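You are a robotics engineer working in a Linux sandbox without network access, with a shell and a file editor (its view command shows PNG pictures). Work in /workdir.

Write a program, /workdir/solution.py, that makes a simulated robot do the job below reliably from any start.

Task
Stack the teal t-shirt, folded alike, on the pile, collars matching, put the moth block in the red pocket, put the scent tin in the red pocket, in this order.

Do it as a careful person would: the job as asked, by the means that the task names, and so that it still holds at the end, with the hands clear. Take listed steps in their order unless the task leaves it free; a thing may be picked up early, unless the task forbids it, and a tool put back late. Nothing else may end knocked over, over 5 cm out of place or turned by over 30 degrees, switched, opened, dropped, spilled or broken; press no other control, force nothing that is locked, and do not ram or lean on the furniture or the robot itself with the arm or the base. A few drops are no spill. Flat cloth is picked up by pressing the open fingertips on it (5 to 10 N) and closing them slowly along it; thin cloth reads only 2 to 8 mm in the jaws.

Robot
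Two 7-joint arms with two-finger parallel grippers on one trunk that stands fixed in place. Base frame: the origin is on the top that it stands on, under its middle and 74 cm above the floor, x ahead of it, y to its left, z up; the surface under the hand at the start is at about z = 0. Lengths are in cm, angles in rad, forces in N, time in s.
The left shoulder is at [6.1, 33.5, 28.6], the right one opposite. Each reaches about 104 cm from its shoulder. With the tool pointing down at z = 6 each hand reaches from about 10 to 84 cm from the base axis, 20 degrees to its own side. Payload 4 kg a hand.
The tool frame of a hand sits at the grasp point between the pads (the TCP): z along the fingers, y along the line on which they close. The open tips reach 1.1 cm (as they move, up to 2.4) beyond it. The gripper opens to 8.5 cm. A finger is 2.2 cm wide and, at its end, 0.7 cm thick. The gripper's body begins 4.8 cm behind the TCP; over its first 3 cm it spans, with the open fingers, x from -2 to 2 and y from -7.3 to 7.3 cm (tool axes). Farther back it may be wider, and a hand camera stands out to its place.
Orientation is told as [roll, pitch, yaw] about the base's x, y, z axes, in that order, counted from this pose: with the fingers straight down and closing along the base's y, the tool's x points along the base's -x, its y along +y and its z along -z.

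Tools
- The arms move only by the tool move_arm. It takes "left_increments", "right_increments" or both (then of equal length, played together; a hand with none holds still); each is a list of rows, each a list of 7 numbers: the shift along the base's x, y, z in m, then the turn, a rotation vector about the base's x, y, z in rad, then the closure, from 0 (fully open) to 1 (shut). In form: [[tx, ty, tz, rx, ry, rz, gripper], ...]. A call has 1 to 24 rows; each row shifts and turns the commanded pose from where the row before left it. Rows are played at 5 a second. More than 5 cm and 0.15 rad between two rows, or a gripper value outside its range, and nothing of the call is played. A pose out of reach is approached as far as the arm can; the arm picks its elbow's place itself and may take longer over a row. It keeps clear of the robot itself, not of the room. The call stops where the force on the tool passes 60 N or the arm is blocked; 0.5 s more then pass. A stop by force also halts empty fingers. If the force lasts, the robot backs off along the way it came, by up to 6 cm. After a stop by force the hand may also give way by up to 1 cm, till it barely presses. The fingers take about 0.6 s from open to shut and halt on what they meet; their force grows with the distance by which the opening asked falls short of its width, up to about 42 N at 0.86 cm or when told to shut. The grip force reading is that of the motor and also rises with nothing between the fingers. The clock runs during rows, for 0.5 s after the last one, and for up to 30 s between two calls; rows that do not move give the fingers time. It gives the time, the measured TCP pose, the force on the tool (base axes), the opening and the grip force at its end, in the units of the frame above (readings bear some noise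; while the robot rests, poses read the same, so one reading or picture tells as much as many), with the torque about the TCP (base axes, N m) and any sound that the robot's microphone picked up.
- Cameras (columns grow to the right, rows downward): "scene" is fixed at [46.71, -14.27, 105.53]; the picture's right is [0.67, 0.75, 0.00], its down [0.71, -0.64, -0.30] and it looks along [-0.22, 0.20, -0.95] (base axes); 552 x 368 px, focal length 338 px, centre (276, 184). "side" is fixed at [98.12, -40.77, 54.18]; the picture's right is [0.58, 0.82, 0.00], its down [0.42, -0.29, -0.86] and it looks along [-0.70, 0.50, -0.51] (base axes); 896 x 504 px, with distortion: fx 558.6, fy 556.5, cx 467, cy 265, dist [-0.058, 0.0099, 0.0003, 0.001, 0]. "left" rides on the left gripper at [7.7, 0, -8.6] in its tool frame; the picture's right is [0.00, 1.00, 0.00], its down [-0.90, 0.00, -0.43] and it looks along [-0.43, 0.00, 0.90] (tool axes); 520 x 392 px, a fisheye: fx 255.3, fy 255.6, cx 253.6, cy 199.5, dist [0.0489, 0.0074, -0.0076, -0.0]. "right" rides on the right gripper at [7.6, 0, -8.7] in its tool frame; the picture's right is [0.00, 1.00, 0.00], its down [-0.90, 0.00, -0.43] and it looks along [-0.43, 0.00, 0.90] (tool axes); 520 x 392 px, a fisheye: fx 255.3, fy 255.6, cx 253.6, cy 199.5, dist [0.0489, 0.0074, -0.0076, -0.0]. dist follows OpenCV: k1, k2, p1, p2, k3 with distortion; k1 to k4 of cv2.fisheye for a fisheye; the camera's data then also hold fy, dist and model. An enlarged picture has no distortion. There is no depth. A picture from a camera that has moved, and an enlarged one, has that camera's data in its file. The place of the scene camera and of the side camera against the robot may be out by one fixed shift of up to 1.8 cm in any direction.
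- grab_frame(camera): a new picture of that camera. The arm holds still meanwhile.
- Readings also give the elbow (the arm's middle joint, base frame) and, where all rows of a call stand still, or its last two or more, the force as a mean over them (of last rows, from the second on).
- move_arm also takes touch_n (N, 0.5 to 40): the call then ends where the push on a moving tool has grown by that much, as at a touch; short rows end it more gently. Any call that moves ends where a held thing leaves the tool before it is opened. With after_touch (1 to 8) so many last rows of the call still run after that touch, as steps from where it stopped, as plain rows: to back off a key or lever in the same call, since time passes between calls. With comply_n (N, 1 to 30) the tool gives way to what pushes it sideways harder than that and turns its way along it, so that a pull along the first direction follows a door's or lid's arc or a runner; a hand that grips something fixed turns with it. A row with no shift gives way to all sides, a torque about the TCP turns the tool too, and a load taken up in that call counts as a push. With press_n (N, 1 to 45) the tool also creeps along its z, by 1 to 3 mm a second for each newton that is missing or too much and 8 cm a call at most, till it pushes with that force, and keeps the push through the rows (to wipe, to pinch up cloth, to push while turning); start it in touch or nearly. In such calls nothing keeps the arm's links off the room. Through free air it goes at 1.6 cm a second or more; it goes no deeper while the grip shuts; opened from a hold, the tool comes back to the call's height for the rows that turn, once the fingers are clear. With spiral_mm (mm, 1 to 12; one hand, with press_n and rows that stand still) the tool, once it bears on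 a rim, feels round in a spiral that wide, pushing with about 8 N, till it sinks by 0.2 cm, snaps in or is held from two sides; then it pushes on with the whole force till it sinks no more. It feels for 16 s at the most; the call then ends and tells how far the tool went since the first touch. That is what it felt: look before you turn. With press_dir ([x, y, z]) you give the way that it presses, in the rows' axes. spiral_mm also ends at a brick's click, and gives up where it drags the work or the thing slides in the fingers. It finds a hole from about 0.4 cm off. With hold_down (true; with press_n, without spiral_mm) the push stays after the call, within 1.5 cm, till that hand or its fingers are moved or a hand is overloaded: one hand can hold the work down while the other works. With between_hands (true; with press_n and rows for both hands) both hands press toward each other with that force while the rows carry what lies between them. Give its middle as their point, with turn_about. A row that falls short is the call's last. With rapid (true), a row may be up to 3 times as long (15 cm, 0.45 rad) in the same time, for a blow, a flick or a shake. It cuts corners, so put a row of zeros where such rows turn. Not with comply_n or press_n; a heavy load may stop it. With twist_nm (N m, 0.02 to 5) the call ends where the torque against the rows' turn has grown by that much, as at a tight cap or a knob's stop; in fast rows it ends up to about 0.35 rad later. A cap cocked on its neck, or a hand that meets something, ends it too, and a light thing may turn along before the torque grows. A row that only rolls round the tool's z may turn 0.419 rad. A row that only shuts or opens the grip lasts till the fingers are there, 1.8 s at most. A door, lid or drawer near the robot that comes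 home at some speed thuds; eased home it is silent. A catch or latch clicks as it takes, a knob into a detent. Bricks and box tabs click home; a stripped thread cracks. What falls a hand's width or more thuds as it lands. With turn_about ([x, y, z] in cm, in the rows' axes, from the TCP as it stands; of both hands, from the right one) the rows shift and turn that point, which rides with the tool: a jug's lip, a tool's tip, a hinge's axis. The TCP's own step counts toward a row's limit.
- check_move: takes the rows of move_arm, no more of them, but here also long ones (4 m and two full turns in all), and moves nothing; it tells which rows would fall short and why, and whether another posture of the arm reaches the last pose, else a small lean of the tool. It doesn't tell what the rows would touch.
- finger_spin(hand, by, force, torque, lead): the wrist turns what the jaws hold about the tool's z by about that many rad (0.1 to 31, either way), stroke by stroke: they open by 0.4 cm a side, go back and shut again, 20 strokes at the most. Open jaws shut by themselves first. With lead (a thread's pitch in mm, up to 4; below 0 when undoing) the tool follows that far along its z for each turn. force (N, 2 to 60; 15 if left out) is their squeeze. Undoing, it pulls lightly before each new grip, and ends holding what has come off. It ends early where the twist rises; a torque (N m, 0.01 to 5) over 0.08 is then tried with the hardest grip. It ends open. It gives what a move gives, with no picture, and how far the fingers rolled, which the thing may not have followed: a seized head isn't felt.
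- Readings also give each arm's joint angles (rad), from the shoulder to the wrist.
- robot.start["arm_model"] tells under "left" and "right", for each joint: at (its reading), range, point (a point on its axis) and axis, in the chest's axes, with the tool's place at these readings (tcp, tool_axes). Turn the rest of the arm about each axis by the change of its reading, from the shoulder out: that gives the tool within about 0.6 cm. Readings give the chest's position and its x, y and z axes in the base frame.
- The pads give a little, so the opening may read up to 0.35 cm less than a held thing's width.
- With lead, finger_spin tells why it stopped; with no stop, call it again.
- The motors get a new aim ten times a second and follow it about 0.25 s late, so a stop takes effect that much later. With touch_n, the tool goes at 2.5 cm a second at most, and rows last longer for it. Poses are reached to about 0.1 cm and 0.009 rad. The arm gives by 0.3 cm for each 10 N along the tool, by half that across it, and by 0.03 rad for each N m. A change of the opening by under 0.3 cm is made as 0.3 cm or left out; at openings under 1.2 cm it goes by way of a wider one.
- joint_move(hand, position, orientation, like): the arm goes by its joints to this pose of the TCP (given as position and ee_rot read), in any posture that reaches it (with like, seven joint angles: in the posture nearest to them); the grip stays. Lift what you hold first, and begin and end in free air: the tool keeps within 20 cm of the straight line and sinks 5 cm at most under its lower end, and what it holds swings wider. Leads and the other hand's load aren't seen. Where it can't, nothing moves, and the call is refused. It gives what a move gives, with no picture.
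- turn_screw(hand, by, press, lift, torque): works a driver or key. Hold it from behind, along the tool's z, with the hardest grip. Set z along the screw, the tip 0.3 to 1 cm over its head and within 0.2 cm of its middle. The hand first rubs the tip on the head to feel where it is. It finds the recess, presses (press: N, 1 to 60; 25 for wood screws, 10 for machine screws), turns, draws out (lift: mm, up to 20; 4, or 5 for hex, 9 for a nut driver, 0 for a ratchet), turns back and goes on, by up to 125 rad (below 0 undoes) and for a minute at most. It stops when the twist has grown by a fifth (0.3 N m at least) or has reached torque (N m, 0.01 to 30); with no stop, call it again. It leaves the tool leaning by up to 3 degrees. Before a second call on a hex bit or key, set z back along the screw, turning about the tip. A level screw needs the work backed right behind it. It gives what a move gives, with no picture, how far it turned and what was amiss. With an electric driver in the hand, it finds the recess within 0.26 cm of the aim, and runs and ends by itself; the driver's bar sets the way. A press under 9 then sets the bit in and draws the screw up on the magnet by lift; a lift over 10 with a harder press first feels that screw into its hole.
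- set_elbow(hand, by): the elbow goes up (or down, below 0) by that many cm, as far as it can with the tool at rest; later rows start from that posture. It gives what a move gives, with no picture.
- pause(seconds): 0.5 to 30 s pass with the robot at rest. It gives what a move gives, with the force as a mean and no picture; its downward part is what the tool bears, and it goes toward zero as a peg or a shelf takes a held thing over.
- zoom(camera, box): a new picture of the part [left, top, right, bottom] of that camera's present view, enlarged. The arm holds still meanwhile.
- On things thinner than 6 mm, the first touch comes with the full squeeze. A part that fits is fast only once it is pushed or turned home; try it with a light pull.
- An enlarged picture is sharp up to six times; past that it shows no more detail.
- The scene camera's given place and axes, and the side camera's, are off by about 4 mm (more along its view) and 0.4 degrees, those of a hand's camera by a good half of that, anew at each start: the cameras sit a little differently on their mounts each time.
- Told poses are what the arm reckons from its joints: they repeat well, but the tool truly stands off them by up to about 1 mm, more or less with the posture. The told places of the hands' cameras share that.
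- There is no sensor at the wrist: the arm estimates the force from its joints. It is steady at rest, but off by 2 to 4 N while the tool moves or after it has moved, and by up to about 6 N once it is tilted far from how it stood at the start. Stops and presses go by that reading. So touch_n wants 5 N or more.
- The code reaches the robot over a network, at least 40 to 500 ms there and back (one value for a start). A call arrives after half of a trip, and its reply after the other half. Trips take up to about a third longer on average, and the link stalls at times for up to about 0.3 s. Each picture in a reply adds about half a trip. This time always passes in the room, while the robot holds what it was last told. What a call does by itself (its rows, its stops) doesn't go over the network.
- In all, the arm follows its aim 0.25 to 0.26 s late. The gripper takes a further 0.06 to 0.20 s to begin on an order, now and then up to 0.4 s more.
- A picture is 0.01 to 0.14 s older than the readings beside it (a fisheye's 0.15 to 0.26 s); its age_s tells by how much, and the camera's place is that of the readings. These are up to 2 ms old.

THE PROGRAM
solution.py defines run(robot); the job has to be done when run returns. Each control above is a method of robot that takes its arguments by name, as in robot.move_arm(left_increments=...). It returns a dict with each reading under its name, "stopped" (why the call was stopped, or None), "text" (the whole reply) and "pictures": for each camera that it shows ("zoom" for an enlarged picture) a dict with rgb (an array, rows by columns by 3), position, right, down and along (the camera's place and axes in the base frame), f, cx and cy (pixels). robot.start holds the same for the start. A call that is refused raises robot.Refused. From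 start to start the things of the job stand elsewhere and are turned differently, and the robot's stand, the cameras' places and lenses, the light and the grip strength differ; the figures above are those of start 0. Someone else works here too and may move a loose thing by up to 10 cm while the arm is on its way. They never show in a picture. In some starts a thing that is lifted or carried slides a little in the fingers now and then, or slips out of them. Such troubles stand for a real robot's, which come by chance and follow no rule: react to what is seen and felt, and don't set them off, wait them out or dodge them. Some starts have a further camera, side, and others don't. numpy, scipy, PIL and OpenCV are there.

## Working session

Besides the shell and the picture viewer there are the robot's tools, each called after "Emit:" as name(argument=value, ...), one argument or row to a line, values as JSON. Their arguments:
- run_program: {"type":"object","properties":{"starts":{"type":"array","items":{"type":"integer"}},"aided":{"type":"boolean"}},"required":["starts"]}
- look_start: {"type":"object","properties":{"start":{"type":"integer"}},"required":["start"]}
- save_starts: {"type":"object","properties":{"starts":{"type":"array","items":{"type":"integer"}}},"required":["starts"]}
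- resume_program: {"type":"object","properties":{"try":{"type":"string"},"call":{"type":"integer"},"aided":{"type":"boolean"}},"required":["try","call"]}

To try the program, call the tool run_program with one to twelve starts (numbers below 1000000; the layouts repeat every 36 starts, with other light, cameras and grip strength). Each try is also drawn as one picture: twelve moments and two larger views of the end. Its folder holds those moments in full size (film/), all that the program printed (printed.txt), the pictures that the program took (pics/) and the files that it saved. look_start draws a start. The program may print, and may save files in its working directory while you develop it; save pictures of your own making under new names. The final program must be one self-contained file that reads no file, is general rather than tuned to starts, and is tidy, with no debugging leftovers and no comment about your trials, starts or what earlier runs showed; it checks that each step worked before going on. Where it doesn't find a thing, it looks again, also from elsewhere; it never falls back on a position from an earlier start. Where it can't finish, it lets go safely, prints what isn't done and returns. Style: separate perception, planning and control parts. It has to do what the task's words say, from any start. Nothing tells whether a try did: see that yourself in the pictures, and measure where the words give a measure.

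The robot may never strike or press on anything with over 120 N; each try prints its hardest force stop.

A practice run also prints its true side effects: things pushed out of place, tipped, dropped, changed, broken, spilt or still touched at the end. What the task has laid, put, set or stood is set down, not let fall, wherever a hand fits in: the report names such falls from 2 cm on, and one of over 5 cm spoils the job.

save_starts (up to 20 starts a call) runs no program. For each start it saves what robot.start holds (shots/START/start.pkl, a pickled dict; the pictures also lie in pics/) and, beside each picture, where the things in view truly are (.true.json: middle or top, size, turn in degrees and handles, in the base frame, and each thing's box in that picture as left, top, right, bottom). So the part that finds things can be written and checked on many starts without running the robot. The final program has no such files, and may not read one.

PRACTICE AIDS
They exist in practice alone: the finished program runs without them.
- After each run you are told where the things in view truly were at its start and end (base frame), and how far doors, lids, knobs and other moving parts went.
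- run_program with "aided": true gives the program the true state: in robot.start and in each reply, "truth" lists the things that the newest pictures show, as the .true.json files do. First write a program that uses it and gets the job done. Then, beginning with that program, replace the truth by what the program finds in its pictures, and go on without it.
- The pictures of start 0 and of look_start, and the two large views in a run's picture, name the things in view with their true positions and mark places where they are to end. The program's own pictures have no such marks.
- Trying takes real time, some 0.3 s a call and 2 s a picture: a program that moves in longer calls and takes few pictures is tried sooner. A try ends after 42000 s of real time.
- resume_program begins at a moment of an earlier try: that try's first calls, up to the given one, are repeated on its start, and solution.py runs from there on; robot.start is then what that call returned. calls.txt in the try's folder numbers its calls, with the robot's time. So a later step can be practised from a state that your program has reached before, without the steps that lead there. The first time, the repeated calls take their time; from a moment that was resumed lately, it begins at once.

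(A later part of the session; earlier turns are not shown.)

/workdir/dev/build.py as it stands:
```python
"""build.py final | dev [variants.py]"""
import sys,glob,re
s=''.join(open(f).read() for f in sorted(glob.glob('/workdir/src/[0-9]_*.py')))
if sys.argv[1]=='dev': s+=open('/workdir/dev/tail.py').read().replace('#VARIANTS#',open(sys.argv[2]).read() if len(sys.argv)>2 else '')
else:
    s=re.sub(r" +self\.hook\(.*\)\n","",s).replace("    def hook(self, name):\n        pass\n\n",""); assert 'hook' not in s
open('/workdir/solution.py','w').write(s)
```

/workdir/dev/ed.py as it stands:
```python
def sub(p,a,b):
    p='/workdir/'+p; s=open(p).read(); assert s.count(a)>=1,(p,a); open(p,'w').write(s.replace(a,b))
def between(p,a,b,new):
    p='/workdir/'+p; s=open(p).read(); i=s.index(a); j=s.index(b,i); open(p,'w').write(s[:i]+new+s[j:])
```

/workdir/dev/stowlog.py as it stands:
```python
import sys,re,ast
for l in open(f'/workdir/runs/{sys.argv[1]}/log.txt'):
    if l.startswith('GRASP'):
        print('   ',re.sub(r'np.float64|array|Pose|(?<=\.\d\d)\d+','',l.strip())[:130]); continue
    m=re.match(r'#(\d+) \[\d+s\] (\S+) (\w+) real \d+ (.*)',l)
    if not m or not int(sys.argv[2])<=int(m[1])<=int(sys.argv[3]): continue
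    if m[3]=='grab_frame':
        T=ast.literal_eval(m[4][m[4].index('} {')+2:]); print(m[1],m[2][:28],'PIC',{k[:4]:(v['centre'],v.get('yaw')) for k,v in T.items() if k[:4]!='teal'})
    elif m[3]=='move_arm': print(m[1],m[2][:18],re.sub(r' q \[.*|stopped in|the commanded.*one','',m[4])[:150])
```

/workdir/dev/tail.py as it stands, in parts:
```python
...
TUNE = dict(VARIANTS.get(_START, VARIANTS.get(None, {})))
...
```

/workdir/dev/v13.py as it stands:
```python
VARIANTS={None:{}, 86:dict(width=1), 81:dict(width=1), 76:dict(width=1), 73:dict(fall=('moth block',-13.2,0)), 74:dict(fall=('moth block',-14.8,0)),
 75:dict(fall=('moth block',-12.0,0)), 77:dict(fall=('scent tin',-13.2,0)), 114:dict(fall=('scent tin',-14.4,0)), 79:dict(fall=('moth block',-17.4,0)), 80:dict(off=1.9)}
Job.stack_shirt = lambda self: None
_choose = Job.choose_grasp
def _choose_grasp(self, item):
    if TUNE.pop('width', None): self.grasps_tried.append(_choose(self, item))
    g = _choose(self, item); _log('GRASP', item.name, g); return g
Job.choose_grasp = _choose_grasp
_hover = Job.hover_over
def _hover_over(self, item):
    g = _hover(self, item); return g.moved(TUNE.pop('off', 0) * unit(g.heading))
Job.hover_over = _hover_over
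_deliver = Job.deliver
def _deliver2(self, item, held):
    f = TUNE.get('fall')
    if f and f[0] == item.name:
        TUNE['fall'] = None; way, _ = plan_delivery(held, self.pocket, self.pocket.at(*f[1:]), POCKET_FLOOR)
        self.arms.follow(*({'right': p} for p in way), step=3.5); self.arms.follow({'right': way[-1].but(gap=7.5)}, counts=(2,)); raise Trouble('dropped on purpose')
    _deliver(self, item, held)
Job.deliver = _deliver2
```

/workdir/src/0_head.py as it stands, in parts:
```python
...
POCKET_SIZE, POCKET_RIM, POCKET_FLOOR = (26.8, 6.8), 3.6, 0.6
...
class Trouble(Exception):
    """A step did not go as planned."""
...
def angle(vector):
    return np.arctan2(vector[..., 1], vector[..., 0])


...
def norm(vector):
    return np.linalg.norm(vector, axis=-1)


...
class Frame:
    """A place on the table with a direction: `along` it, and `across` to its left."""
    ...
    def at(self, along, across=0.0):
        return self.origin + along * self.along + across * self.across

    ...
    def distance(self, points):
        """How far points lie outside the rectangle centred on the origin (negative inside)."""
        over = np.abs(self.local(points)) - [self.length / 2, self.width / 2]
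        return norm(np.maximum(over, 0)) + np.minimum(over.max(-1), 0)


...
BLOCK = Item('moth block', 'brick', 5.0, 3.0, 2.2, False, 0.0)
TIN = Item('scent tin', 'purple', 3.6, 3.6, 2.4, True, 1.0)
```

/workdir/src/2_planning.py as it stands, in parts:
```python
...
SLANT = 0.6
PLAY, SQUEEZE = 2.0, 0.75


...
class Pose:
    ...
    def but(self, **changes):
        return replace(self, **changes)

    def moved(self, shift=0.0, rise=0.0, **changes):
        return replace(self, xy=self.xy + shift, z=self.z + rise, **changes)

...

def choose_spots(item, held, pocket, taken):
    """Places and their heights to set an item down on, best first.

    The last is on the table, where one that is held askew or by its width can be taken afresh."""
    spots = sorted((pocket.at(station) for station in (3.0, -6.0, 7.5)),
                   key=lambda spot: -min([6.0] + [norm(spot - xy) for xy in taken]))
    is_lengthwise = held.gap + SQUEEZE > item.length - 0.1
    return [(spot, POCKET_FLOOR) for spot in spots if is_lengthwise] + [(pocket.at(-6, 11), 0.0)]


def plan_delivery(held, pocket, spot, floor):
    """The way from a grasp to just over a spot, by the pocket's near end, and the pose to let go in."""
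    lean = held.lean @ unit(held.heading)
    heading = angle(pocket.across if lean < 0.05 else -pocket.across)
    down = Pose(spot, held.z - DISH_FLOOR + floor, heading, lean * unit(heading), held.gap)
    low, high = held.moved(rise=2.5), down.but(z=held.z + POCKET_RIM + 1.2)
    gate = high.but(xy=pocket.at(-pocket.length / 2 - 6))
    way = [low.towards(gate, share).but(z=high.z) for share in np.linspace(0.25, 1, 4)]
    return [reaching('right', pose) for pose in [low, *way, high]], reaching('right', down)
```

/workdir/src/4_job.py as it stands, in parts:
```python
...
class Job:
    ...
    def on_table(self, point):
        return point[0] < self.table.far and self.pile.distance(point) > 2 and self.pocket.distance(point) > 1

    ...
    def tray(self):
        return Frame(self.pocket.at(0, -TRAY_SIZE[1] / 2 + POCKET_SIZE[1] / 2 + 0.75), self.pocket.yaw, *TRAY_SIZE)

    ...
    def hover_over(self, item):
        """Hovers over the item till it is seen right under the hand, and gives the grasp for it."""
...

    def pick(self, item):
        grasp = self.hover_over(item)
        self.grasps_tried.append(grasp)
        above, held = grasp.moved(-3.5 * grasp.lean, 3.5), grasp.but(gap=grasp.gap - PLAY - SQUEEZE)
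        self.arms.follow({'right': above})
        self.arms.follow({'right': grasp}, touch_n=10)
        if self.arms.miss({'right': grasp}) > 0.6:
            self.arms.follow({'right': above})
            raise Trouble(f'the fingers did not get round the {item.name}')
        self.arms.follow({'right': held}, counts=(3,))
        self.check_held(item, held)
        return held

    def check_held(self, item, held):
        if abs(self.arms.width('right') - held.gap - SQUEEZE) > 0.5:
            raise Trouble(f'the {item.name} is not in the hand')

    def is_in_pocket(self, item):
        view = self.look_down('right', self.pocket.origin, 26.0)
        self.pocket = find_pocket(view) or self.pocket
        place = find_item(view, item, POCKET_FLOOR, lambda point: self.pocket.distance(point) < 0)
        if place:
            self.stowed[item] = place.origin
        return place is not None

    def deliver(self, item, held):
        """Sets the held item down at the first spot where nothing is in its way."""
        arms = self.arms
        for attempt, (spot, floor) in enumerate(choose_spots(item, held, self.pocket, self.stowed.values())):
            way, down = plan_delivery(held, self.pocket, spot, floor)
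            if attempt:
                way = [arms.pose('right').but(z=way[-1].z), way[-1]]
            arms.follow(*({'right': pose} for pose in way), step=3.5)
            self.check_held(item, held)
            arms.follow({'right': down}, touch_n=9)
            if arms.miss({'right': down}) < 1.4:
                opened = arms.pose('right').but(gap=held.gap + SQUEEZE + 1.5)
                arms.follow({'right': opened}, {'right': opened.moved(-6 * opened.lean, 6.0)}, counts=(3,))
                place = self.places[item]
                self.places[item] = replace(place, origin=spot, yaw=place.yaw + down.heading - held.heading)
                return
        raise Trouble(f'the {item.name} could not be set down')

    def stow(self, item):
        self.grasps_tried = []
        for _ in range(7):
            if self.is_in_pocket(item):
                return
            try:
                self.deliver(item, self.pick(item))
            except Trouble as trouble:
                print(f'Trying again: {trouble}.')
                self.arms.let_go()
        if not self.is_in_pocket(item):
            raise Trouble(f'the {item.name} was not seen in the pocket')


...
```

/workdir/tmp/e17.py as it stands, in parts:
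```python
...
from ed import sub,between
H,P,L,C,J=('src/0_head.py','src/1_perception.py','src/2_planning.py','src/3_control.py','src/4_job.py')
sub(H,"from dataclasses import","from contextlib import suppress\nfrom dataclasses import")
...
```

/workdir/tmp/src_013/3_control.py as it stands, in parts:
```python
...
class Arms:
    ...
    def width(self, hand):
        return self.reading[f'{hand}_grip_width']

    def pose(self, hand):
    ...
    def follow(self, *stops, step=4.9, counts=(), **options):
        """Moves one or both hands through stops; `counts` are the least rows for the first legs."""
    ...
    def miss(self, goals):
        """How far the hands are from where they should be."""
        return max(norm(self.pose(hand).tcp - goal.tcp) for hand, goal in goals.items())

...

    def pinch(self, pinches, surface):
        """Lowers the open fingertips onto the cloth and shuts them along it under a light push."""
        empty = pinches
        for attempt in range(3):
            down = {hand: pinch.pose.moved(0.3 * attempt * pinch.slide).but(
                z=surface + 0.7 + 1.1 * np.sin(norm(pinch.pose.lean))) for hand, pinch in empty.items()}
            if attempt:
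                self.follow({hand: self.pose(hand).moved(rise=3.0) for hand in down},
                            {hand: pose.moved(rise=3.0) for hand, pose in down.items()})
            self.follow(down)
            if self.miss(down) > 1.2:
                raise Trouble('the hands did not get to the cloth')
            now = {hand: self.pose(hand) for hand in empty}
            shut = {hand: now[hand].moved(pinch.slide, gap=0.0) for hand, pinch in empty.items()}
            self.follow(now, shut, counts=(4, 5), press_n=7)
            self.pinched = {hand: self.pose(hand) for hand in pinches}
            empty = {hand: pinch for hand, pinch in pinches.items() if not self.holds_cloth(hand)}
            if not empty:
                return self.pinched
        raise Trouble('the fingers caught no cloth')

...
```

View /workdir/tmp/m.png

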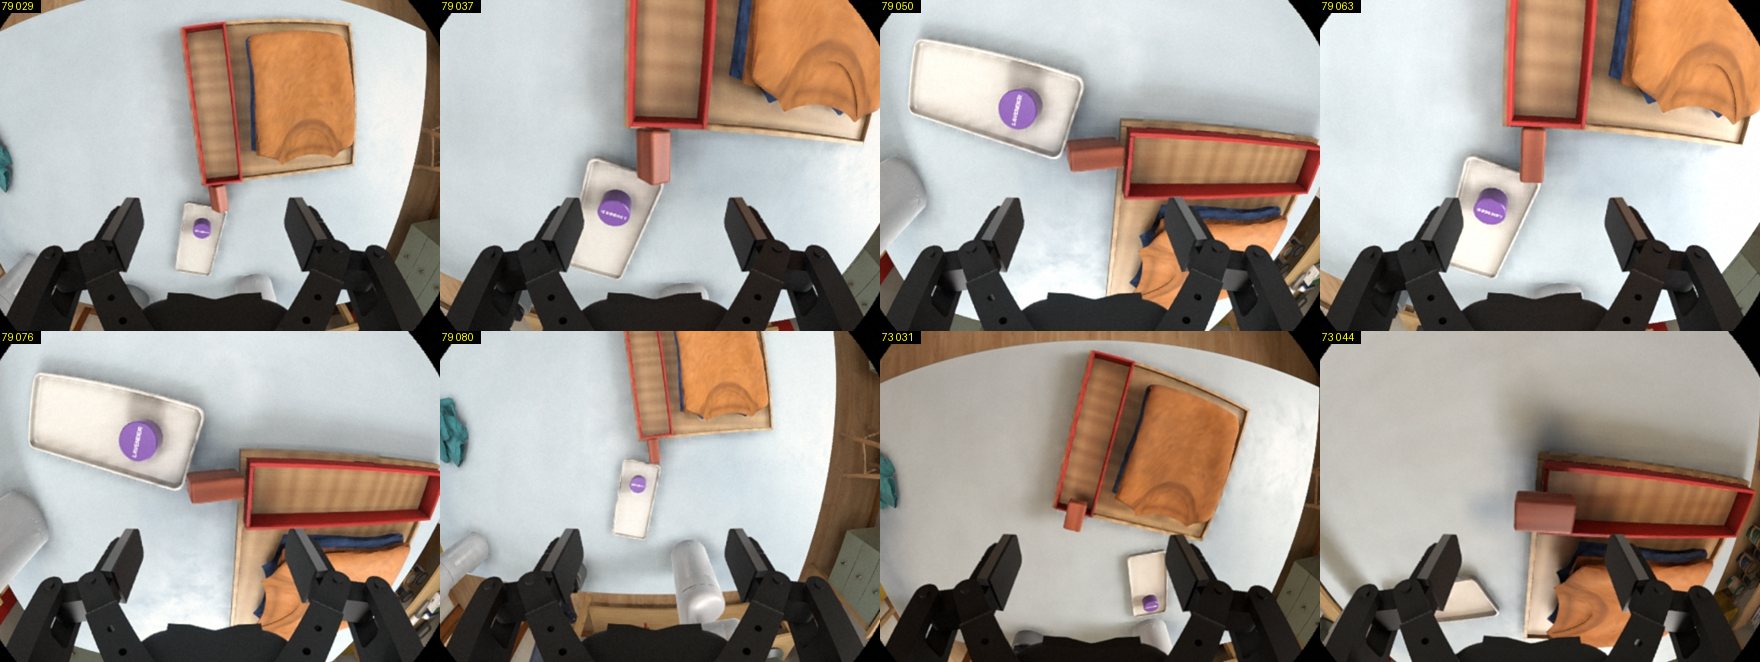

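```bash
cd /workdir && python3 - <<'E'
import sys; sys.path[:0]=['dev']
from ed import *
P='src/2_planning.py'
sub(P,"PLAY, SQUEEZE = 2.0, 0.75\n","PLAY = 2.0\n")
between(P,"def choose_spots","def plan_delivery",'''def choose_spots(item, span, pocket, taken):
    """Places and their heights to set down an item that is held `span` wide, best first.

    The last is on the table, where one that is held askew or by its width can be taken afresh."""
    spots = sorted((pocket.at(station) for station in (3.0, -6.0, 7.5)),
                   key=lambda spot: -min([6.0] + [norm(spot - xy) for xy in taken]))
    fits = item.is_round or abs(span - item.length) < 0.5
    return [(spot, POCKET_FLOOR) for spot in spots if fits] + [(pocket.at(-6, 11), 0.0)]


''')
sub('src/3_control.py',"    def pinch(self, pinches, surface):",'''    def holds_item(self, hand):
        return self.width(hand) > self.gap[hand] + 0.3

    def pinch(self, pinches, surface):''')
J='src/4_job.py'
sub(J,"return point[0] < self.table.far and self.pile.distance(point) > 2 and self.pocket.distance(point) > 1","return point[0] < self.table.far and self.tray.distance(point) > 0.2")
between(J,"    def pick(self, item):","    def is_in_pocket",'''    def pick(self, item):
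        """Takes the item with a measured squeeze; if that meets nothing, it may be lying on its side."""
        grasp = self.hover_over(item)
        self.grasps_tried.append(grasp)
        above = grasp.moved(-3.5 * grasp.lean, 3.5)
        self.arms.follow({'right': above})
        self.arms.follow({'right': grasp}, touch_n=10)
        if self.arms.miss({'right': grasp}) > 0.6:
            self.arms.follow({'right': above})
            raise Trouble(f'the fingers did not get round the {item.name}')
        for span in (grasp.gap - PLAY, item.height):
            held = grasp.but(gap=span - 0.75)
            self.arms.follow({'right': held}, counts=(3,))
            if self.arms.holds_item('right'):
                self.grasps_tried = []
                return held
        raise Trouble(f'the fingers missed the {item.name}')

''')
sub(J,"""        for attempt, (spot, floor) in enumerate(choose_spots(item, held, self.pocket, self.stowed.values())):
""","""        spots = choose_spots(item, arms.width('right'), self.pocket, self.stowed.values())
        for attempt, (spot, floor) in enumerate(spots):
""")
sub(J,"            self.check_held(item, held)\n","            if not arms.holds_item('right'):\n                raise Trouble(f'the {item.name} has slipped out of the hand')\n")
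sub(J,"but(gap=held.gap + SQUEEZE + 1.5)","but(gap=arms.width('right') + 1.5)")
sub(J,"""        self.grasps_tried = []
        for _ in range(7):""","""        for _ in range(7):""")
E
grep -n SQUEEZE src/*; sed -n '/# the block and the tin/,$p' src/4_job.py; python3 dev/stowlog.py 014_start80 12 40 | head -30;  python3 dev/stowlog.py 014_start86 25 40 | head -12
```

```text
    # the block and the tin

    def locate(self, item):
        known = self.places.get(item)
        for spot in ([] if known is None else [known.origin + [4, 0]]) + list(self.LOOKOUTS):
            place = find_item(self.look_down('right', spot, 36.0), item, DISH_FLOOR, self.on_table)
            if place:
                return place
        raise Trouble(f'the {item.name} was not found')

    def choose_grasp(self, item):
        others = [place for other, place in self.places.items() if other != item]
        return plan_grasp(item, self.places[item], [self.tray, *others], self.grasps_tried)

    def hover_over(self, item):
        """Hovers over the item till it is seen right under the hand, and gives the grasp for it."""
        grasp = self.choose_grasp(item)
        for _ in range(5):
            self.arms.swing('right', reaching('right', grasp.moved(-9 * grasp.lean, 9.0)))
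            view = self.arms.look('right')
            seen = {thing: find_item(view, thing, DISH_FLOOR, self.on_table) for thing in self.places}
            self.places.update({thing: place for thing, place in seen.items() if place})
            if not seen[item]:
                self.places[item] = self.locate(item)
            aim, grasp = grasp, self.choose_grasp(item)
            if seen[item] and norm(grasp.xy - aim.xy) < 2.5:
                return grasp
        raise Trouble(f'the {item.name} does not keep its place')

    def pick(self, item):
        """Takes the item with a measured squeeze; if that meets nothing, it may be lying on its side."""
        grasp = self.hover_over(item)
        self.grasps_tried.append(grasp)
        above = grasp.moved(-3.5 * grasp.lean, 3.5)
        self.arms.follow({'right': above})
        self.arms.follow({'right': grasp}, touch_n=10)
        if self.arms.miss({'right': grasp}) > 0.6:
            self.arms.follow({'right': above})
            raise Trouble(f'the fingers did not get round the {item.name}')
        for span in (grasp.gap - PLAY, item.height):
            held = grasp.but(gap=span - 0.75)
            self.arms.follow({'right': held}, counts=(3,))
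            if self.arms.holds_item('right'):
                self.grasps_tried = []
                return held
        raise Trouble(f'the fingers missed the {item.name}')

    def is_in_pocket(self, item):
        view = self.look_down('right', self.pocket.origin, 26.0)
        self.pocket = find_pocket(view) or self.pocket
        place = find_item(view, item, POCKET_FLOOR, lambda point: self.pocket.distance(point) < 0)
        if place:
            self.stowed[item] = place.origin
        return place is not None

    def deliver(self, item, held):
        """Sets the held item down at the first spot where nothing is in its way."""
        arms = self.arms
        spots = choose_spots(item, arms.width('right'), self.pocket, self.stowed.values())
        for attempt, (spot, floor) in enumerate(spots):
            way, down = plan_delivery(held, self.pocket, spot, floor)
            if attempt:
                way = [arms.pose('right').but(z=way[-1].z), way[-1]]
            arms.follow(*({'right': pose} for pose in way), step=3.5)
            if not arms.holds_item('right'):
                raise Trouble(f'the {item.name} has slipped out of the hand')
            arms.follow({'right': down}, touch_n=9)
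            if arms.miss({'right': down}) < 1.4:
                opened = arms.pose('right').but(gap=arms.width('right') + 1.5)
                arms.follow({'right': opened}, {'right': opened.moved(-6 * opened.lean, 6.0)}, counts=(3,))
                place = self.places[item]
                self.places[item] = replace(place, origin=spot, yaw=place.yaw + down.heading - held.heading)
                return
        raise Trouble(f'the {item.name} could not be set down')

    def stow(self, item):
        for _ in range(7):
            if self.is_in_pocket(item):
                return
            try:
                self.deliver(item, self.pick(item))
            except Trouble as trouble:
                print(f'Trying again: {trouble}.')
                self.arms.let_go()
        if not self.is_in_pocket(item):
            raise Trouble(f'the {item.name} was not seen in the pocket')


def run(robot):
    job = Job(robot)
    steps = [('finding the things', job.survey),
             ('stacking the teal t-shirt on the pile', job.stack_shirt),
             ('putting the moth block in the red pocket', lambda: job.stow(BLOCK)),
             ('putting the scent tin in the red pocket', lambda: job.stow(TIN))]
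    for index, (_, step) in enumerate(steps):
        try:
            step()
        except Exception as trouble:  # whatever went wrong, the hands are not left holding anything
            print(f'Stopped: {trouble}.')
            job.shortcomings += [name for name, _ in steps[index:]]
            job.arms.let_go()
            break
    print(f'Not done: {"; ".join(job.shortcomings)}.' if job.shortcomings else 'Done.')
12 look<look_down<is_in_pocket PIC {'moth': ([20.4, -35.4, 1.5], 22.0), 'scen': ([23.7, -43.8, 1.6], 22.0)}
    GRASP moth block (xy=([ 20.97 , -35.63]), z=(1.09), heading=(0.37), lean=([-0.35, -0.14]), gap=(7.0))
14 look<hover_over<_hover_over PIC {'moth': ([20.4, -35.4, 1.5], 22.0), 'scen': ([23.7, -43.8, 1.6], 22.0)}
    GRASP moth block (xy=([ 20.92 , -35.48]), z=(1.09), heading=(0.40), lean=([-0.34, -0.15]), gap=(7.0))
15 pick<stow<_run_cod sim 1.3   | r [24.7 -33.8 6.8] w 7.04 g 0.1 F [-1.2 0.0 0.8]
16 pick<stow<_run_cod sim 2.1   | r [23.5 -34.5 3.4] w 7.04 g 0.1 F [-0.6 0.4 0.8]
17 pick<stow<_run_cod sim 1.2   | r [23.5 -34.4 3.3] w 4.32 g 0.0 F [-0.9 0.6 0.2]
18 let_go<stow<_run_c sim 1.8   | l [38.7 32.0 46.4] w 8.52 g 0.1 F [-2.2 0.8 -0.1]
19 rise<let_go<stow sim 1.5   | r [23.5 -34.4 18.3] w 5.8 g 0.1 F [-2.0 0.7 0.5]
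20 look_down<is_in_po sim 1.3   | r [23.5 -34.3 19.3] w 8.52 g 0.2 F [-1.0 0.6 0.0]
22 look<look_down<is_in_pocket PIC {'moth': ([20.5, -35.9, 1.5], 19.0), 'scen': ([23.7, -43.8, 1.6], 22.0)}
    GRASP moth block (xy=([ 20.92 , -35.48]), z=(1.09), heading=(0.40), lean=([-0.34, -0.15]), gap=(7.0))
24 look<hover_over<_hover_over PIC {'moth': ([20.5, -35.9, 1.5], 19.0), 'scen': ([23.7, -43.8, 1.6], 22.0)}
    GRASP moth block (xy=([ 20.94 , -35.99]), z=(1.07), heading=(0.34), lean=([-0.33, -0.12 ]), gap=(7.0))
25 pick<stow<_run_cod sim 1.4   | r [22.9 -35.3 6.9] w 7.0 g 0.1 F [-0.9 0.3 1.2]
26 pick<stow<_run_cod sim 2.1   | r [21.7 -35.7 3.3] w 7.0 g 0.0 F [-0.4 1.4 1.1]
27 pick<stow<_run_cod sim 1.2   | r [21.8 -35.7 3.3] w 5.0 g 22.0 F [-1.6 1.1 1.0]
28 deliver<_deliver2< sim 4.6   | r [54.2 -36.7 8.0] w 5.0 g 30.1 F [-1.1 0.6 0.0]
29 deliver<_deliver2< sim 2.4   | r [54.2 -36.7 3.6] w 5.0 g 30.0 F [-1.8 0.2 0.6]
30 deliver<_deliver2< sim 2.2   | r [54.0 -34.5 9.6] w 6.48 g 0.1 F [-0.7 -0.1 0.2]
31 rise<look_down<is_ sim 1.0   | r [54.1 -34.5 14.2] w 6.48 g 0.1 F [-1.4 0.9 -0.5]
32 look_down<is_in_po sim 1.3   | r [54.0 -34.6 15.3] w 8.48 g 0.1 F [0.0 1.1 -1.0]
34 look<look_down<is_in_pocket PIC {'moth': ([54.2, -37.9, 1.7], 93.0), 'scen': ([23.7, -43.8, 1.6], 22.0)}
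36 look<look_down<is_in_pocket PIC {'moth': ([54.2, -37.9, 1.7], 93.0), 'scen': ([23.7, -43.8, 1.6], 22.0)}
    GRASP scent tin (xy=([ 24.13, -43.80]), z=(1.15), heading=(-0.20), lean=([-0.15,  0.03]), gap=(5.6))
38 look<hover_over<_hover_over PIC {'moth': ([54.2, -37.9, 1.7], 93.0), 'scen': ([23.7, -43.8, 1.6], 22.0)}
    GRASP scent tin (xy=([ 24.03, -44.09 ]), z=(1.15), heading=(-0.21), lean=([-0.15,  0.03]), gap=(5.6))
39 pick<stow<_run_cod sim 1.4   | r [25.0 -44.2 7.0] w 5.6 g 0.0 F [-0.7 -1.1 -0.4]
40 pick<stow<_run_cod sim 2.0   | r [24.3 -44.2 3.6] w 5.6 g 0.0 F [-1.0 0.4 1.0]
    GRASP moth block (xy=([ 16.29, -18.95  ]), z=(1.51), heading=(-0.14), lean=([-0.39,  0.05]), gap=(5.0))
    GRASP moth block (xy=([ 16.50, -19.01]), z=(1.51), heading=(-0.18), lean=([-0.39,  0.07]), gap=(5.0))
    GRASP moth block (xy=([39.75, -7.90 ]), z=(0.68), heading=(-0.14), lean=([ 8.79e-16, -1.26e-16]), gap=(7.0))
    GRASP moth block (xy=([39.88, -8.00]), z=(0.68), heading=(-0.12), lean=([ 8.80e-16, -1.14e-16]), gap=(7.0))
25 pick<stow<_run_cod sim 2.0   | r [39.8 -8.0 3.0] w 6.99 g 0.1 F [-0.8 2.4 0.3]
26 pick<stow<_run_cod sim 1.5   | r [39.9 -8.0 3.1] w 5.0 g 22.3 F [-1.4 1.4 0.3]
27 deliver<_deliver2< sim 4.7 STOP  row 20 (right hand): the held thing left the tool;   | r [47.3 -19.1 7.9] w 4.11 g 0.0 F [0.5 -0.1 -0.4]
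28 let_go<stow<_run_c sim 1.4   | l [38.7 32.0 46.4] w 8.51 g 0.1 F [-0.1 0.5 0.0]
29 rise<let_go<stow sim 1.3   | r [47.3 -19.0 18.4] w 5.62 g 0.1 F [-0.1 0.2 0.6]
30 look_down<is_in_po sim 1.3   | r [47.3 -19.0 19.4] w 8.51 g 0.1 F [-1.3 2.1 0.5]
32 look<look_down<is_in_pocket PIC {'moth': ([43.8, -18.8, 1.7], 82.0), 'scen': ([7.7, -17.1, 1.6], -102.0)}
34 look<look_down<is_in_pocket PIC {'moth': ([43.8, -18.8, 1.7], 82.0), 'scen': ([7.7, -17.1, 1.6], -102.0)}
```

```bash
cd /workdir && python3 - <<'E'
s=open('dev/v13.py').read(); s=s[s.index('Job.stack_shirt'):]
s='''VARIANTS={None:{}, 79:dict(fall=('moth block',-17.4,0)), 81:dict(width=1), 122:dict(width=1,crowd=(4.5,0.5)), 108:dict(width=1,crowd=(4.5,2.0)), 109:dict(width=1,crowd=(5.2,-2.0)),
 124:dict(width=1,crowd=(5.6,1.5)), 110:dict(rim=1.9), 118:dict(rim=-1.9), 111:dict(fall=('moth block',-15.6,0)), 120:dict(fall=('moth block',-21,1)), 121:dict(fall=('scent tin',-15.6,0)), 127:dict(fall=('moth block',-20,-1))}
'''+s.replace("    _deliver(self, item, held)","""    to = None
    if item == BLOCK and TUNE.get('crowd'):
        b, t = self.places[BLOCK].origin, self.places[TIN].origin; to = Frame(t, angle(b - t)).at(*TUNE.pop('crowd'))
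    if item == TIN and TUNE.get('rim'): to = self.dish_frame.at(0, TUNE.pop('rim'))
    if to is not None:
        self.arms.follow({'right': held.moved(rise=2)}, {'right': held.moved(rise=2).but(xy=to)}); self.arms.follow({'right': held.but(xy=to)}, touch_n=9)
        o = self.arms.pose('right').but(gap=self.arms.width('right') + 1.2); self.arms.follow({'right': o}, {'right': o.moved(-6 * o.lean, 6.0)}, counts=(3,)); raise Trouble('crowded on purpose')
    if item == BLOCK and not hasattr(self, 'dish_frame'): self.dish_frame = Frame(self.places[TIN].origin, angle(self.places[BLOCK].origin - self.places[TIN].origin))
    _deliver(self, item, held)""")
open('dev/v14.py','w').write(s)
E
python3 dev/build.py dev dev/v14.py; for n in 79 81 122 108 110 111 121; do python3 dev/mock2.py $n 2>&1 | tail -3 | cut -c1-200; done
```

```text
7 Trying again: dropped on purpose. | Done. |  [] clock 40
9 Done. |  [] clock 30
     ('stow', 'rmast') 1.8 ('knuckle', 'mast') L[39. 32. 46.] R[  4. -11.  13.]
     ('stow', 'right j7') -2.94
14 Trying again: crowded on purpose. | Trying again: the fingers missed the moth block. | Done. |  [] clock 34
     ('stow', 'right short') [ 13. -18.   4.] 1.8 0.05 q[ 0.6  0.6  0.   2.5 -0.6  0.5 -0.2]
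     ('stow', 'right j4') 2.52 [ 14. -18.   7.]
0 Trying again: crowded on purpose. | Done. |  [] clock 38
2 Trying again: crowded on purpose. | Done. |  [] clock 29
3 Trying again: dropped on purpose. | Done. |  [] clock 43
13 Trying again: dropped on purpose. | Done. |  [] clock 32
```

Emit:
run_program(
  starts=[79,81,122,108,109,124,110,118,111,120,121,127],
  aided=true,
)

```text
start 79: the program ran to its end; ended at 121 s after 64 calls; force stops 0; side effects: none; picture: runs/015_start79/film.png
truly, at the start (base frame, cm): teal t-shirt middle [43.1, 36.7, 3.2], its own corners (two of the hem, then the upper outer ends) [[42.7, 44.6, 0.1], [43.5, 37.4, 0.1], [33.2, 31.8, 0.1], [50.9, 42.2, 0.1]], the middle of its top edge [40.8, 28.3, 0.5], 21% lying open; moth block middle [16.7, -18.7, 1.5], turned 79.0 degrees; red pocket top [49.2, -22.7, 0.6], turned 97.0 degrees; scent tin middle [25.6, -20.4, 1.6], turned 79.0 degrees; long dish middle [21.2, -19.6, 0.6], turned 79.0 degrees
truly, at the end (base frame, cm): teal t-shirt middle [43.1, 36.7, 3.2], its own corners (two of the hem, then the upper outer ends) [[42.7, 44.6, 0.1], [43.5, 37.4, 0.1], [33.2, 31.8, 0.1], [50.9, 42.2, 0.1]], the middle of its top edge [40.8, 28.3, 0.5], 21% lying open; moth block middle [52.4, -22.5, 2.1], turned 104.0 degrees; red pocket top [49.2, -22.7, 0.6], turned 97.0 degrees; scent tin middle [43.4, -23.6, 1.8], turned 142.0 degrees; folded orange t-shirt middle [51.2, -37.9, 3.7], turned 98.0 degrees; linen tray middle [50.7, -34.1, 1.6], turned 97.0 degrees; folded blue t-shirt middle [50.7, -37.9, 1.6], turned 96.0 degrees; long dish middle [21.2, -19.6, 0.6], turned 79.0 degrees
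Trying again: dropped on purpose.
Done.

start 81: the program ran to its end; ended at 100 s after 47 calls; force stops 0; side effects: none; picture: runs/015_start81/film.png
truly, at the start (base frame, cm): teal t-shirt middle [35.9, 39.0, 3.2], its own corners (two of the hem, then the upper outer ends) [[36.4, 46.9, 0.1], [36.3, 39.6, 0.1], [25.5, 35.3, 0.1], [44.2, 43.5, 0.1]], the middle of its top edge [32.6, 31.0, 0.5], 21% lying open; moth block middle [7.5, -12.6, 1.5], turned 70.0 degrees; red pocket top [40.3, -18.4, 0.6], turned 95.0 degrees; scent tin middle [15.9, -15.7, 1.6], turned 70.0 degrees; linen tray middle [41.3, -29.8, 1.6], turned 95.0 degrees; folded orange t-shirt middle [41.7, -33.6, 3.7], turned 96.0 degrees; long dish middle [11.7, -14.2, 0.6], turned 70.0 degrees
truly, at the end (base frame, cm): teal t-shirt middle [35.9, 39.0, 3.2], its own corners (two of the hem, then the upper outer ends) [[36.4, 46.9, 0.1], [36.3, 39.6, 0.1], [25.5, 35.3, 0.1], [44.2, 43.5, 0.1]], the middle of its top edge [32.6, 31.0, 0.5], 21% lying open; moth block middle [43.1, -18.3, 1.7], turned 95.0 degrees; red pocket top [40.3, -18.4, 0.6], turned 95.0 degrees; scent tin middle [34.0, -18.8, 1.8], turned 123.0 degrees; folded orange t-shirt middle [41.7, -33.6, 3.7], turned 96.0 degrees; linen tray middle [41.3, -29.8, 1.6], turned 95.0 degrees; folded blue t-shirt middle [41.3, -33.5, 1.6], turned 95.0 degrees; long dish middle [11.7, -14.2, 0.6], turned 70.0 degrees
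Done.

start 122: the program ran to its end; ended at 152 s after 74 calls; force stops 0; side effects: none; picture: runs/015_start122/film.png
truly, at the start (base frame, cm): teal t-shirt middle [33.6, 39.1, 3.2], its own corners (two of the hem, then the upper outer ends) [[31.3, 46.7, 0.1], [33.8, 39.9, 0.1], [25.1, 32.0, 0.1], [39.8, 46.3, 0.1]], the middle of its top edge [33.4, 30.4, 0.5], 21% lying open; moth block middle [16.5, -19.0, 1.5], turned -102.0 degrees; red pocket top [44.2, -19.6, 0.6], turned 82.0 degrees; scent tin middle [7.7, -17.1, 1.6], turned -102.0 degrees; linen tray middle [42.6, -31.0, 1.6], turned 82.0 degrees; folded orange t-shirt middle [42.1, -34.7, 3.7], turned 82.0 degrees; folded blue t-shirt middle [42.0, -33.6, 1.6], turned 81.0 degrees; long dish middle [12.1, -18.0, 0.6], turned -102.0 degrees
truly, at the end (base frame, cm): teal t-shirt middle [33.6, 39.1, 3.2], its own corners (two of the hem, then the upper outer ends) [[31.3, 46.7, 0.1], [33.8, 39.9, 0.1], [25.1, 32.0, 0.1], [39.8, 46.3, 0.1]], the middle of its top edge [33.4, 30.4, 0.5], 21% lying open; moth block middle [47.1, -20.4, 1.7], turned 82.0 degrees; red pocket top [44.2, -19.6, 0.6], turned 82.0 degrees; scent tin middle [38.2, -18.9, 1.8], turned -67.0 degrees; folded orange t-shirt middle [42.1, -34.7, 3.7], turned 82.0 degrees; linen tray middle [42.6, -31.0, 1.6], turned 82.0 degrees; folded blue t-shirt middle [42.0, -33.6, 1.6], turned 81.0 degrees; long dish middle [12.1, -18.0, 0.6], turned -102.0 degrees
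Trying again: crowded on purpose.
Trying again: the fingers did not get round the scent tin.
Done.

start 108: the program ran to its end; ended at 131 s after 65 calls; force stops 0; side effects: none; picture: runs/015_start108/film.png
truly, at the start (base frame, cm): teal t-shirt middle [43.9, 45.5, 3.2], its own corners (two of the hem, then the upper outer ends) [[45.9, 53.2, 0.1], [44.4, 46.1, 0.1], [33.0, 43.9, 0.1], [52.9, 48.3, 0.1]], the middle of its top edge [39.1, 38.3, 0.5], 20% lying open; moth block middle [25.6, -16.8, 1.5], turned -180.0 degrees; red pocket top [51.9, -8.9, 0.6], turned 91.0 degrees; scent tin middle [25.5, -7.8, 1.6], turned -180.0 degrees; long dish middle [25.6, -12.3, 0.6], turned -180.0 degrees; folded orange t-shirt middle [52.2, -24.1, 3.7], turned 92.0 degrees; linen tray middle [52.1, -20.4, 1.6], turned 91.0 degrees; folded blue t-shirt middle [51.9, -23.7, 1.6], turned 90.0 degrees
truly, at the end (base frame, cm): teal t-shirt middle [43.9, 45.5, 3.2], its own corners (two of the hem, then the upper outer ends) [[45.9, 53.2, 0.1], [44.4, 46.1, 0.1], [33.0, 43.9, 0.1], [52.9, 48.3, 0.1]], the middle of its top edge [39.1, 38.3, 0.5], 20% lying open; moth block middle [54.8, -8.8, 1.7], turned -89.0 degrees; red pocket top [51.9, -8.9, 0.6], turned 91.0 degrees; scent tin middle [45.8, -8.7, 1.8], turned -123.0 degrees; folded orange t-shirt middle [52.2, -24.1, 3.7], turned 92.0 degrees; linen tray middle [52.1, -20.4, 1.6], turned 91.0 degrees; folded blue t-shirt middle [51.9, -23.7, 1.6], turned 90.0 degrees; long dish middle [25.6, -12.3, 0.6], turned -180.0 degrees
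Trying again: crowded on purpose.
Done.

start 109: the program ran to its end; ended at 110 s after 54 calls; force stops 0; side effects: none; picture: runs/015_start109/film.png
truly, at the start (base frame, cm): teal t-shirt middle [50.7, 38.8, 3.2], its own corners (two of the hem, then the upper outer ends) [[47.5, 46.0, 0.1], [50.8, 39.5, 0.1], [43.1, 30.7, 0.1], [56.0, 46.6, 0.1]], the middle of its top edge [51.4, 30.1, 0.5], 21% lying open; moth block middle [26.9, -29.7, 1.5], turned -80.0 degrees; red pocket top [54.7, -17.9, 0.6], turned 76.0 degrees; scent tin middle [18.1, -31.2, 1.6], turned -80.0 degrees; folded orange t-shirt middle [50.9, -32.7, 3.7], turned 76.0 degrees; linen tray middle [51.8, -29.0, 1.6], turned 76.0 degrees; folded blue t-shirt middle [51.0, -31.8, 1.6], turned 75.0 degrees; long dish middle [22.5, -30.5, 0.6], turned -80.0 degrees
truly, at the end (base frame, cm): teal t-shirt middle [50.7, 38.8, 3.2], its own corners (two of the hem, then the upper outer ends) [[47.5, 46.0, 0.1], [50.8, 39.5, 0.1], [43.1, 30.7, 0.1], [56.0, 46.6, 0.1]], the middle of its top edge [51.4, 30.1, 0.5], 21% lying open; moth block middle [57.9, -18.9, 1.7], turned 77.0 degrees; red pocket top [54.7, -17.9, 0.6], turned 76.0 degrees; scent tin middle [49.1, -16.8, 1.8], turned -18.0 degrees; folded orange t-shirt middle [50.9, -32.7, 3.7], turned 76.0 degrees; linen tray middle [51.8, -29.0, 1.6], turned 76.0 degrees; folded blue t-shirt middle [51.0, -31.8, 1.6], turned 75.0 degrees; long dish middle [22.5, -30.5, 0.6], turned -80.0 degrees
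Trying again: crowded on purpose.
Done.

start 124: the program ran to its end; ended at 123 s after 62 calls; force stops 0; side effects: none; picture: runs/015_start124/film.png
truly, at the start (base frame, cm): teal t-shirt middle [29.7, 40.8, 3.2], its own corners (two of the hem, then the upper outer ends) [[26.5, 48.1, 0.1], [29.8, 41.6, 0.1], [22.1, 32.8, 0.1], [35.0, 48.7, 0.1]], the middle of its top edge [30.4, 32.2, 0.5], 21% lying open; moth block middle [16.0, -9.7, 1.5], turned -17.0 degrees; red pocket top [40.9, -16.8, 0.6], turned 100.0 degrees; scent tin middle [13.4, -18.3, 1.6], turned -17.0 degrees; linen tray middle [42.9, -28.1, 1.6], turned 100.0 degrees; long dish middle [14.7, -14.0, 0.6], turned -17.0 degrees; folded orange t-shirt middle [43.6, -31.8, 3.7], turned 101.0 degrees; folded blue t-shirt middle [43.2, -31.9, 1.6], turned 100.0 degrees
truly, at the end (base frame, cm): teal t-shirt middle [29.7, 40.8, 3.2], its own corners (two of the hem, then the upper outer ends) [[26.5, 48.1, 0.1], [29.8, 41.6, 0.1], [22.1, 32.8, 0.1], [35.0, 48.7, 0.1]], the middle of its top edge [30.4, 32.2, 0.5], 21% lying open; moth block middle [43.7, -16.0, 1.7], turned 101.0 degrees; red pocket top [40.9, -16.8, 0.6], turned 100.0 degrees; scent tin middle [34.8, -17.6, 1.8], turned 35.0 degrees; folded orange t-shirt middle [43.6, -31.8, 3.7], turned 101.0 degrees; linen tray middle [42.9, -28.1, 1.6], turned 100.0 degrees; folded blue t-shirt middle [43.2, -31.9, 1.6], turned 100.0 degrees; long dish middle [14.8, -14.1, 0.6], turned -18.0 degrees
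Trying again: crowded on purpose.
Done.

start 110: the program ran to its end; ended at 103 s after 51 calls; force stops 0; side effects: none; picture: runs/015_start110/film.png
truly, at the start (base frame, cm): teal t-shirt middle [43.0, 53.0, 3.2], its own corners (two of the hem, then the upper outer ends) [[43.6, 60.9, 0.1], [43.4, 53.6, 0.1], [32.5, 49.5, 0.1], [51.3, 57.4, 0.1]], the middle of its top edge [39.6, 45.0, 0.5], 21% lying open; moth block middle [19.2, -26.5, 1.5], turned 145.0 degrees; red pocket top [53.9, -10.2, 0.6], turned 81.0 degrees; scent tin middle [24.4, -19.1, 1.6], turned 145.0 degrees; folded orange t-shirt middle [51.5, -25.3, 3.7], turned 81.0 degrees; linen tray middle [52.0, -21.5, 1.6], turned 81.0 degrees; folded blue t-shirt middle [51.4, -24.1, 1.6], turned 80.0 degrees; long dish middle [21.8, -22.8, 0.6], turned 145.0 degrees
truly, at the end (base frame, cm): teal t-shirt middle [43.0, 53.0, 3.2], its own corners (two of the hem, then the upper outer ends) [[43.6, 60.9, 0.1], [43.4, 53.6, 0.1], [32.5, 49.5, 0.1], [51.3, 57.4, 0.1]], the middle of its top edge [39.6, 45.0, 0.5], 21% lying open; moth block middle [57.0, -10.9, 1.7], turned -98.0 degrees; red pocket top [53.9, -10.2, 0.6], turned 81.0 degrees; scent tin middle [48.0, -9.5, 1.8], turned -150.0 degrees; folded orange t-shirt middle [51.5, -25.3, 3.7], turned 81.0 degrees; linen tray middle [52.0, -21.5, 1.6], turned 81.0 degrees; folded blue t-shirt middle [51.4, -24.1, 1.6], turned 80.0 degrees; long dish middle [21.8, -22.8, 0.6], turned 145.0 degrees
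Trying again: crowded on purpose.
Done.

start 118: the program ran to its end; ended at 102 s after 51 calls; force stops 0; side effects: none; picture: runs/015_start118/film.png
truly, at the start (base frame, cm): teal t-shirt middle [48.8, 49.9, 3.2], its own corners (two of the hem, then the upper outer ends) [[50.9, 57.6, 0.1], [49.3, 50.5, 0.1], [37.8, 48.4, 0.1], [57.8, 52.6, 0.1]], the middle of its top edge [43.9, 42.7, 0.5], 21% lying open; moth block middle [17.5, -14.0, 1.5], turned 125.0 degrees; red pocket top [48.3, -12.7, 0.6], turned 96.0 degrees; scent tin middle [24.9, -8.9, 1.6], turned 125.0 degrees; long dish middle [21.2, -11.4, 0.6], turned 125.0 degrees; linen tray middle [49.5, -24.1, 1.6], turned 96.0 degrees; folded orange t-shirt middle [49.9, -27.8, 3.7], turned 96.0 degrees; folded blue t-shirt middle [49.4, -27.8, 1.6], turned 95.0 degrees
truly, at the end (base frame, cm): teal t-shirt middle [48.8, 49.9, 3.2], its own corners (two of the hem, then the upper outer ends) [[50.9, 57.6, 0.1], [49.3, 50.5, 0.1], [37.8, 48.4, 0.1], [57.8, 52.6, 0.1]], the middle of its top edge [43.9, 42.7, 0.5], 21% lying open; moth block middle [51.5, -11.9, 1.7], turned 96.0 degrees; red pocket top [48.3, -12.7, 0.6], turned 96.0 degrees; scent tin middle [42.5, -12.9, 1.8], turned -159.0 degrees; folded orange t-shirt middle [49.9, -27.8, 3.7], turned 96.0 degrees; linen tray middle [49.5, -24.1, 1.6], turned 96.0 degrees; folded blue t-shirt middle [49.4, -27.8, 1.6], turned 95.0 degrees; long dish middle [21.2, -11.4, 0.6], turned 124.0 degrees
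Trying again: crowded on purpose.
Done.

start 111: the program ran to its end; ended at 292 s after 144 calls; force stops 0; side effects: moth block was let fall 3 cm into its place; picture: runs/015_start111/film.png
truly, at the start (base frame, cm): teal t-shirt middle [47.1, 30.6, 3.2], its own corners (two of the hem, then the upper outer ends) [[44.8, 38.3, 0.1], [47.3, 31.4, 0.1], [38.6, 23.6, 0.1], [53.3, 37.8, 0.1]], the middle of its top edge [46.8, 22.0, 0.5], 21% lying open; moth block middle [21.4, -38.2, 1.5], turned 15.0 degrees; red pocket top [55.6, -22.8, 0.6], turned 89.0 degrees; scent tin middle [23.7, -46.9, 1.6], turned 15.0 degrees; folded orange t-shirt middle [55.4, -38.1, 3.7], turned 89.0 degrees; folded blue t-shirt middle [55.2, -37.5, 1.6], turned 88.0 degrees; linen tray middle [55.4, -34.3, 1.6], turned 89.0 degrees; long dish middle [22.6, -42.6, 0.6], turned 15.0 degrees
truly, at the end (base frame, cm): teal t-shirt middle [47.1, 30.6, 3.2], its own corners (two of the hem, then the upper outer ends) [[44.8, 38.3, 0.1], [47.3, 31.4, 0.1], [38.6, 23.6, 0.1], [53.3, 37.8, 0.1]], the middle of its top edge [46.8, 22.0, 0.5], 21% lying open; moth block middle [40.4, -22.1, 2.7], turned 90.0 degrees; red pocket top [55.6, -22.8, 0.6], turned 89.0 degrees; scent tin middle [23.7, -46.9, 1.6], turned 15.0 degrees; folded orange t-shirt middle [55.4, -38.1, 3.7], turned 89.0 degrees; linen tray middle [55.4, -34.3, 1.6], turned 89.0 degrees; folded blue t-shirt middle [55.2, -37.5, 1.6], turned 88.0 degrees; long dish middle [22.6, -42.6, 0.6], turned 15.0 degrees
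Trying again: dropped on purpose.
Trying again: the moth block was not found.
Trying again: the moth block was not found.
Trying again: the moth block was not found.
Trying again: the moth block was not found.
Trying again: the moth block was not found.
Trying again: the moth block was not found.
Stopped: the moth block was not seen in the pocket.
Not done: putting the moth block in the red pocket; putting the scent tin in the red pocket.

start 120: the program ran to its end; ended at 102 s after 51 calls; force stops 0; side effects: none; picture: runs/015_start120/film.png
truly, at the start (base frame, cm): teal t-shirt middle [39.1, 41.1, 3.2], its own corners (two of the hem, then the upper outer ends) [[40.1, 48.9, 0.1], [39.6, 41.7, 0.1], [28.5, 38.0, 0.1], [47.7, 45.1, 0.1]], the middle of its top edge [35.4, 33.2, 0.5], 21% lying open; moth block middle [20.5, -38.0, 1.5], turned 130.0 degrees; red pocket top [51.3, -25.7, 0.6], turned 93.0 degrees; scent tin middle [27.4, -32.2, 1.6], turned 130.0 degrees; folded orange t-shirt middle [52.1, -40.9, 3.7], turned 94.0 degrees; linen tray middle [51.9, -37.2, 1.6], turned 93.0 degrees; folded blue t-shirt middle [51.7, -40.7, 1.6], turned 92.0 degrees; long dish middle [24.0, -35.1, 0.6], turned 130.0 degrees
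truly, at the end (base frame, cm): teal t-shirt middle [39.1, 41.1, 3.2], its own corners (two of the hem, then the upper outer ends) [[40.1, 48.9, 0.1], [39.6, 41.7, 0.1], [28.5, 38.0, 0.1], [47.7, 45.1, 0.1]], the middle of its top edge [35.4, 33.2, 0.5], 21% lying open; moth block middle [54.7, -25.8, 1.7], turned -87.0 degrees; red pocket top [51.3, -25.7, 0.6], turned 93.0 degrees; scent tin middle [45.7, -26.2, 1.8], turned -141.0 degrees; folded orange t-shirt middle [52.1, -40.9, 3.7], turned 94.0 degrees; linen tray middle [51.9, -37.2, 1.6], turned 93.0 degrees; folded blue t-shirt middle [51.7, -40.7, 1.6], turned 92.0 degrees; long dish middle [24.0, -35.2, 0.6], turned 130.0 degrees
Trying again: dropped on purpose.
Done.

start 121: the program ran to its end; ended at 105 s after 48 calls; force stops 0; side effects: none; picture: runs/015_start121/film.png
truly, at the start (base frame, cm): teal t-shirt middle [49.3, 42.5, 3.2], its own corners (two of the hem, then the upper outer ends) [[50.9, 50.3, 0.1], [49.8, 43.0, 0.1], [38.5, 40.2, 0.1], [58.2, 45.9, 0.1]], the middle of its top edge [45.0, 34.9, 0.5], 21% lying open; moth block middle [21.3, -30.2, 1.5], turned 1.0 degrees; red pocket top [44.1, -27.8, 0.6], turned 110.0 degrees; scent tin middle [21.5, -39.2, 1.6], turned 1.0 degrees; linen tray middle [48.1, -38.6, 1.6], turned 110.0 degrees; folded orange t-shirt middle [49.4, -42.1, 3.7], turned 111.0 degrees; folded blue t-shirt middle [49.1, -41.8, 1.6], turned 110.0 degrees; long dish middle [21.4, -34.7, 0.6], turned 1.0 degrees
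truly, at the end (base frame, cm): teal t-shirt middle [49.3, 42.5, 3.2], its own corners (two of the hem, then the upper outer ends) [[50.9, 50.3, 0.1], [49.8, 43.0, 0.1], [38.5, 40.2, 0.1], [58.2, 45.9, 0.1]], the middle of its top edge [45.0, 34.9, 0.5], 21% lying open; moth block middle [47.0, -27.0, 1.7], turned 111.0 degrees; red pocket top [44.1, -27.8, 0.6], turned 110.0 degrees; scent tin middle [38.4, -30.0, 1.8], turned -167.0 degrees; folded orange t-shirt middle [49.4, -42.1, 3.7], turned 111.0 degrees; linen tray middle [48.1, -38.6, 1.6], turned 110.0 degrees; folded blue t-shirt middle [49.1, -41.8, 1.6], turned 110.0 degrees; long dish middle [21.4, -34.7, 0.6], turned 1.0 degrees
Trying again: dropped on purpose.
Done.

start 127: the program ran to its end; ended at 126 s after 63 calls; force stops 0; side effects: none; picture: runs/015_start127/film.png
truly, at the start (base frame, cm): teal t-shirt middle [49.8, 51.6, 3.2], its own corners (two of the hem, then the upper outer ends) [[51.4, 59.3, 0.1], [50.3, 52.1, 0.1], [39.0, 49.3, 0.1], [58.7, 54.9, 0.1]], the middle of its top edge [45.5, 44.0, 0.5], 21% lying open; moth block middle [16.7, -12.7, 1.5], turned 105.0 degrees; red pocket top [48.1, -7.8, 0.6], turned 92.0 degrees; scent tin middle [25.4, -10.4, 1.6], turned 105.0 degrees; long dish middle [21.0, -11.5, 0.6], turned 105.0 degrees; linen tray middle [48.5, -19.3, 1.6], turned 92.0 degrees; folded orange t-shirt middle [48.7, -23.0, 3.7], turned 93.0 degrees; folded blue t-shirt middle [48.2, -22.7, 1.6], turned 91.0 degrees
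truly, at the end (base frame, cm): teal t-shirt middle [49.8, 51.6, 3.2], its own corners (two of the hem, then the upper outer ends) [[51.4, 59.3, 0.1], [50.3, 52.1, 0.1], [39.0, 49.3, 0.1], [58.7, 54.9, 0.1]], the middle of its top edge [45.5, 44.0, 0.5], 21% lying open; moth block middle [51.6, -8.0, 1.7], turned -89.0 degrees; red pocket top [48.1, -7.8, 0.6], turned 92.0 degrees; scent tin middle [42.6, -7.9, 1.8], turned 165.0 degrees; folded orange t-shirt middle [48.7, -23.0, 3.7], turned 93.0 degrees; linen tray middle [48.5, -19.3, 1.6], turned 92.0 degrees; folded blue t-shirt middle [48.2, -22.7, 1.6], turned 91.0 degrees; long dish middle [21.0, -11.5, 0.6], turned 105.0 degrees
Trying again: dropped on purpose.
Done.
```

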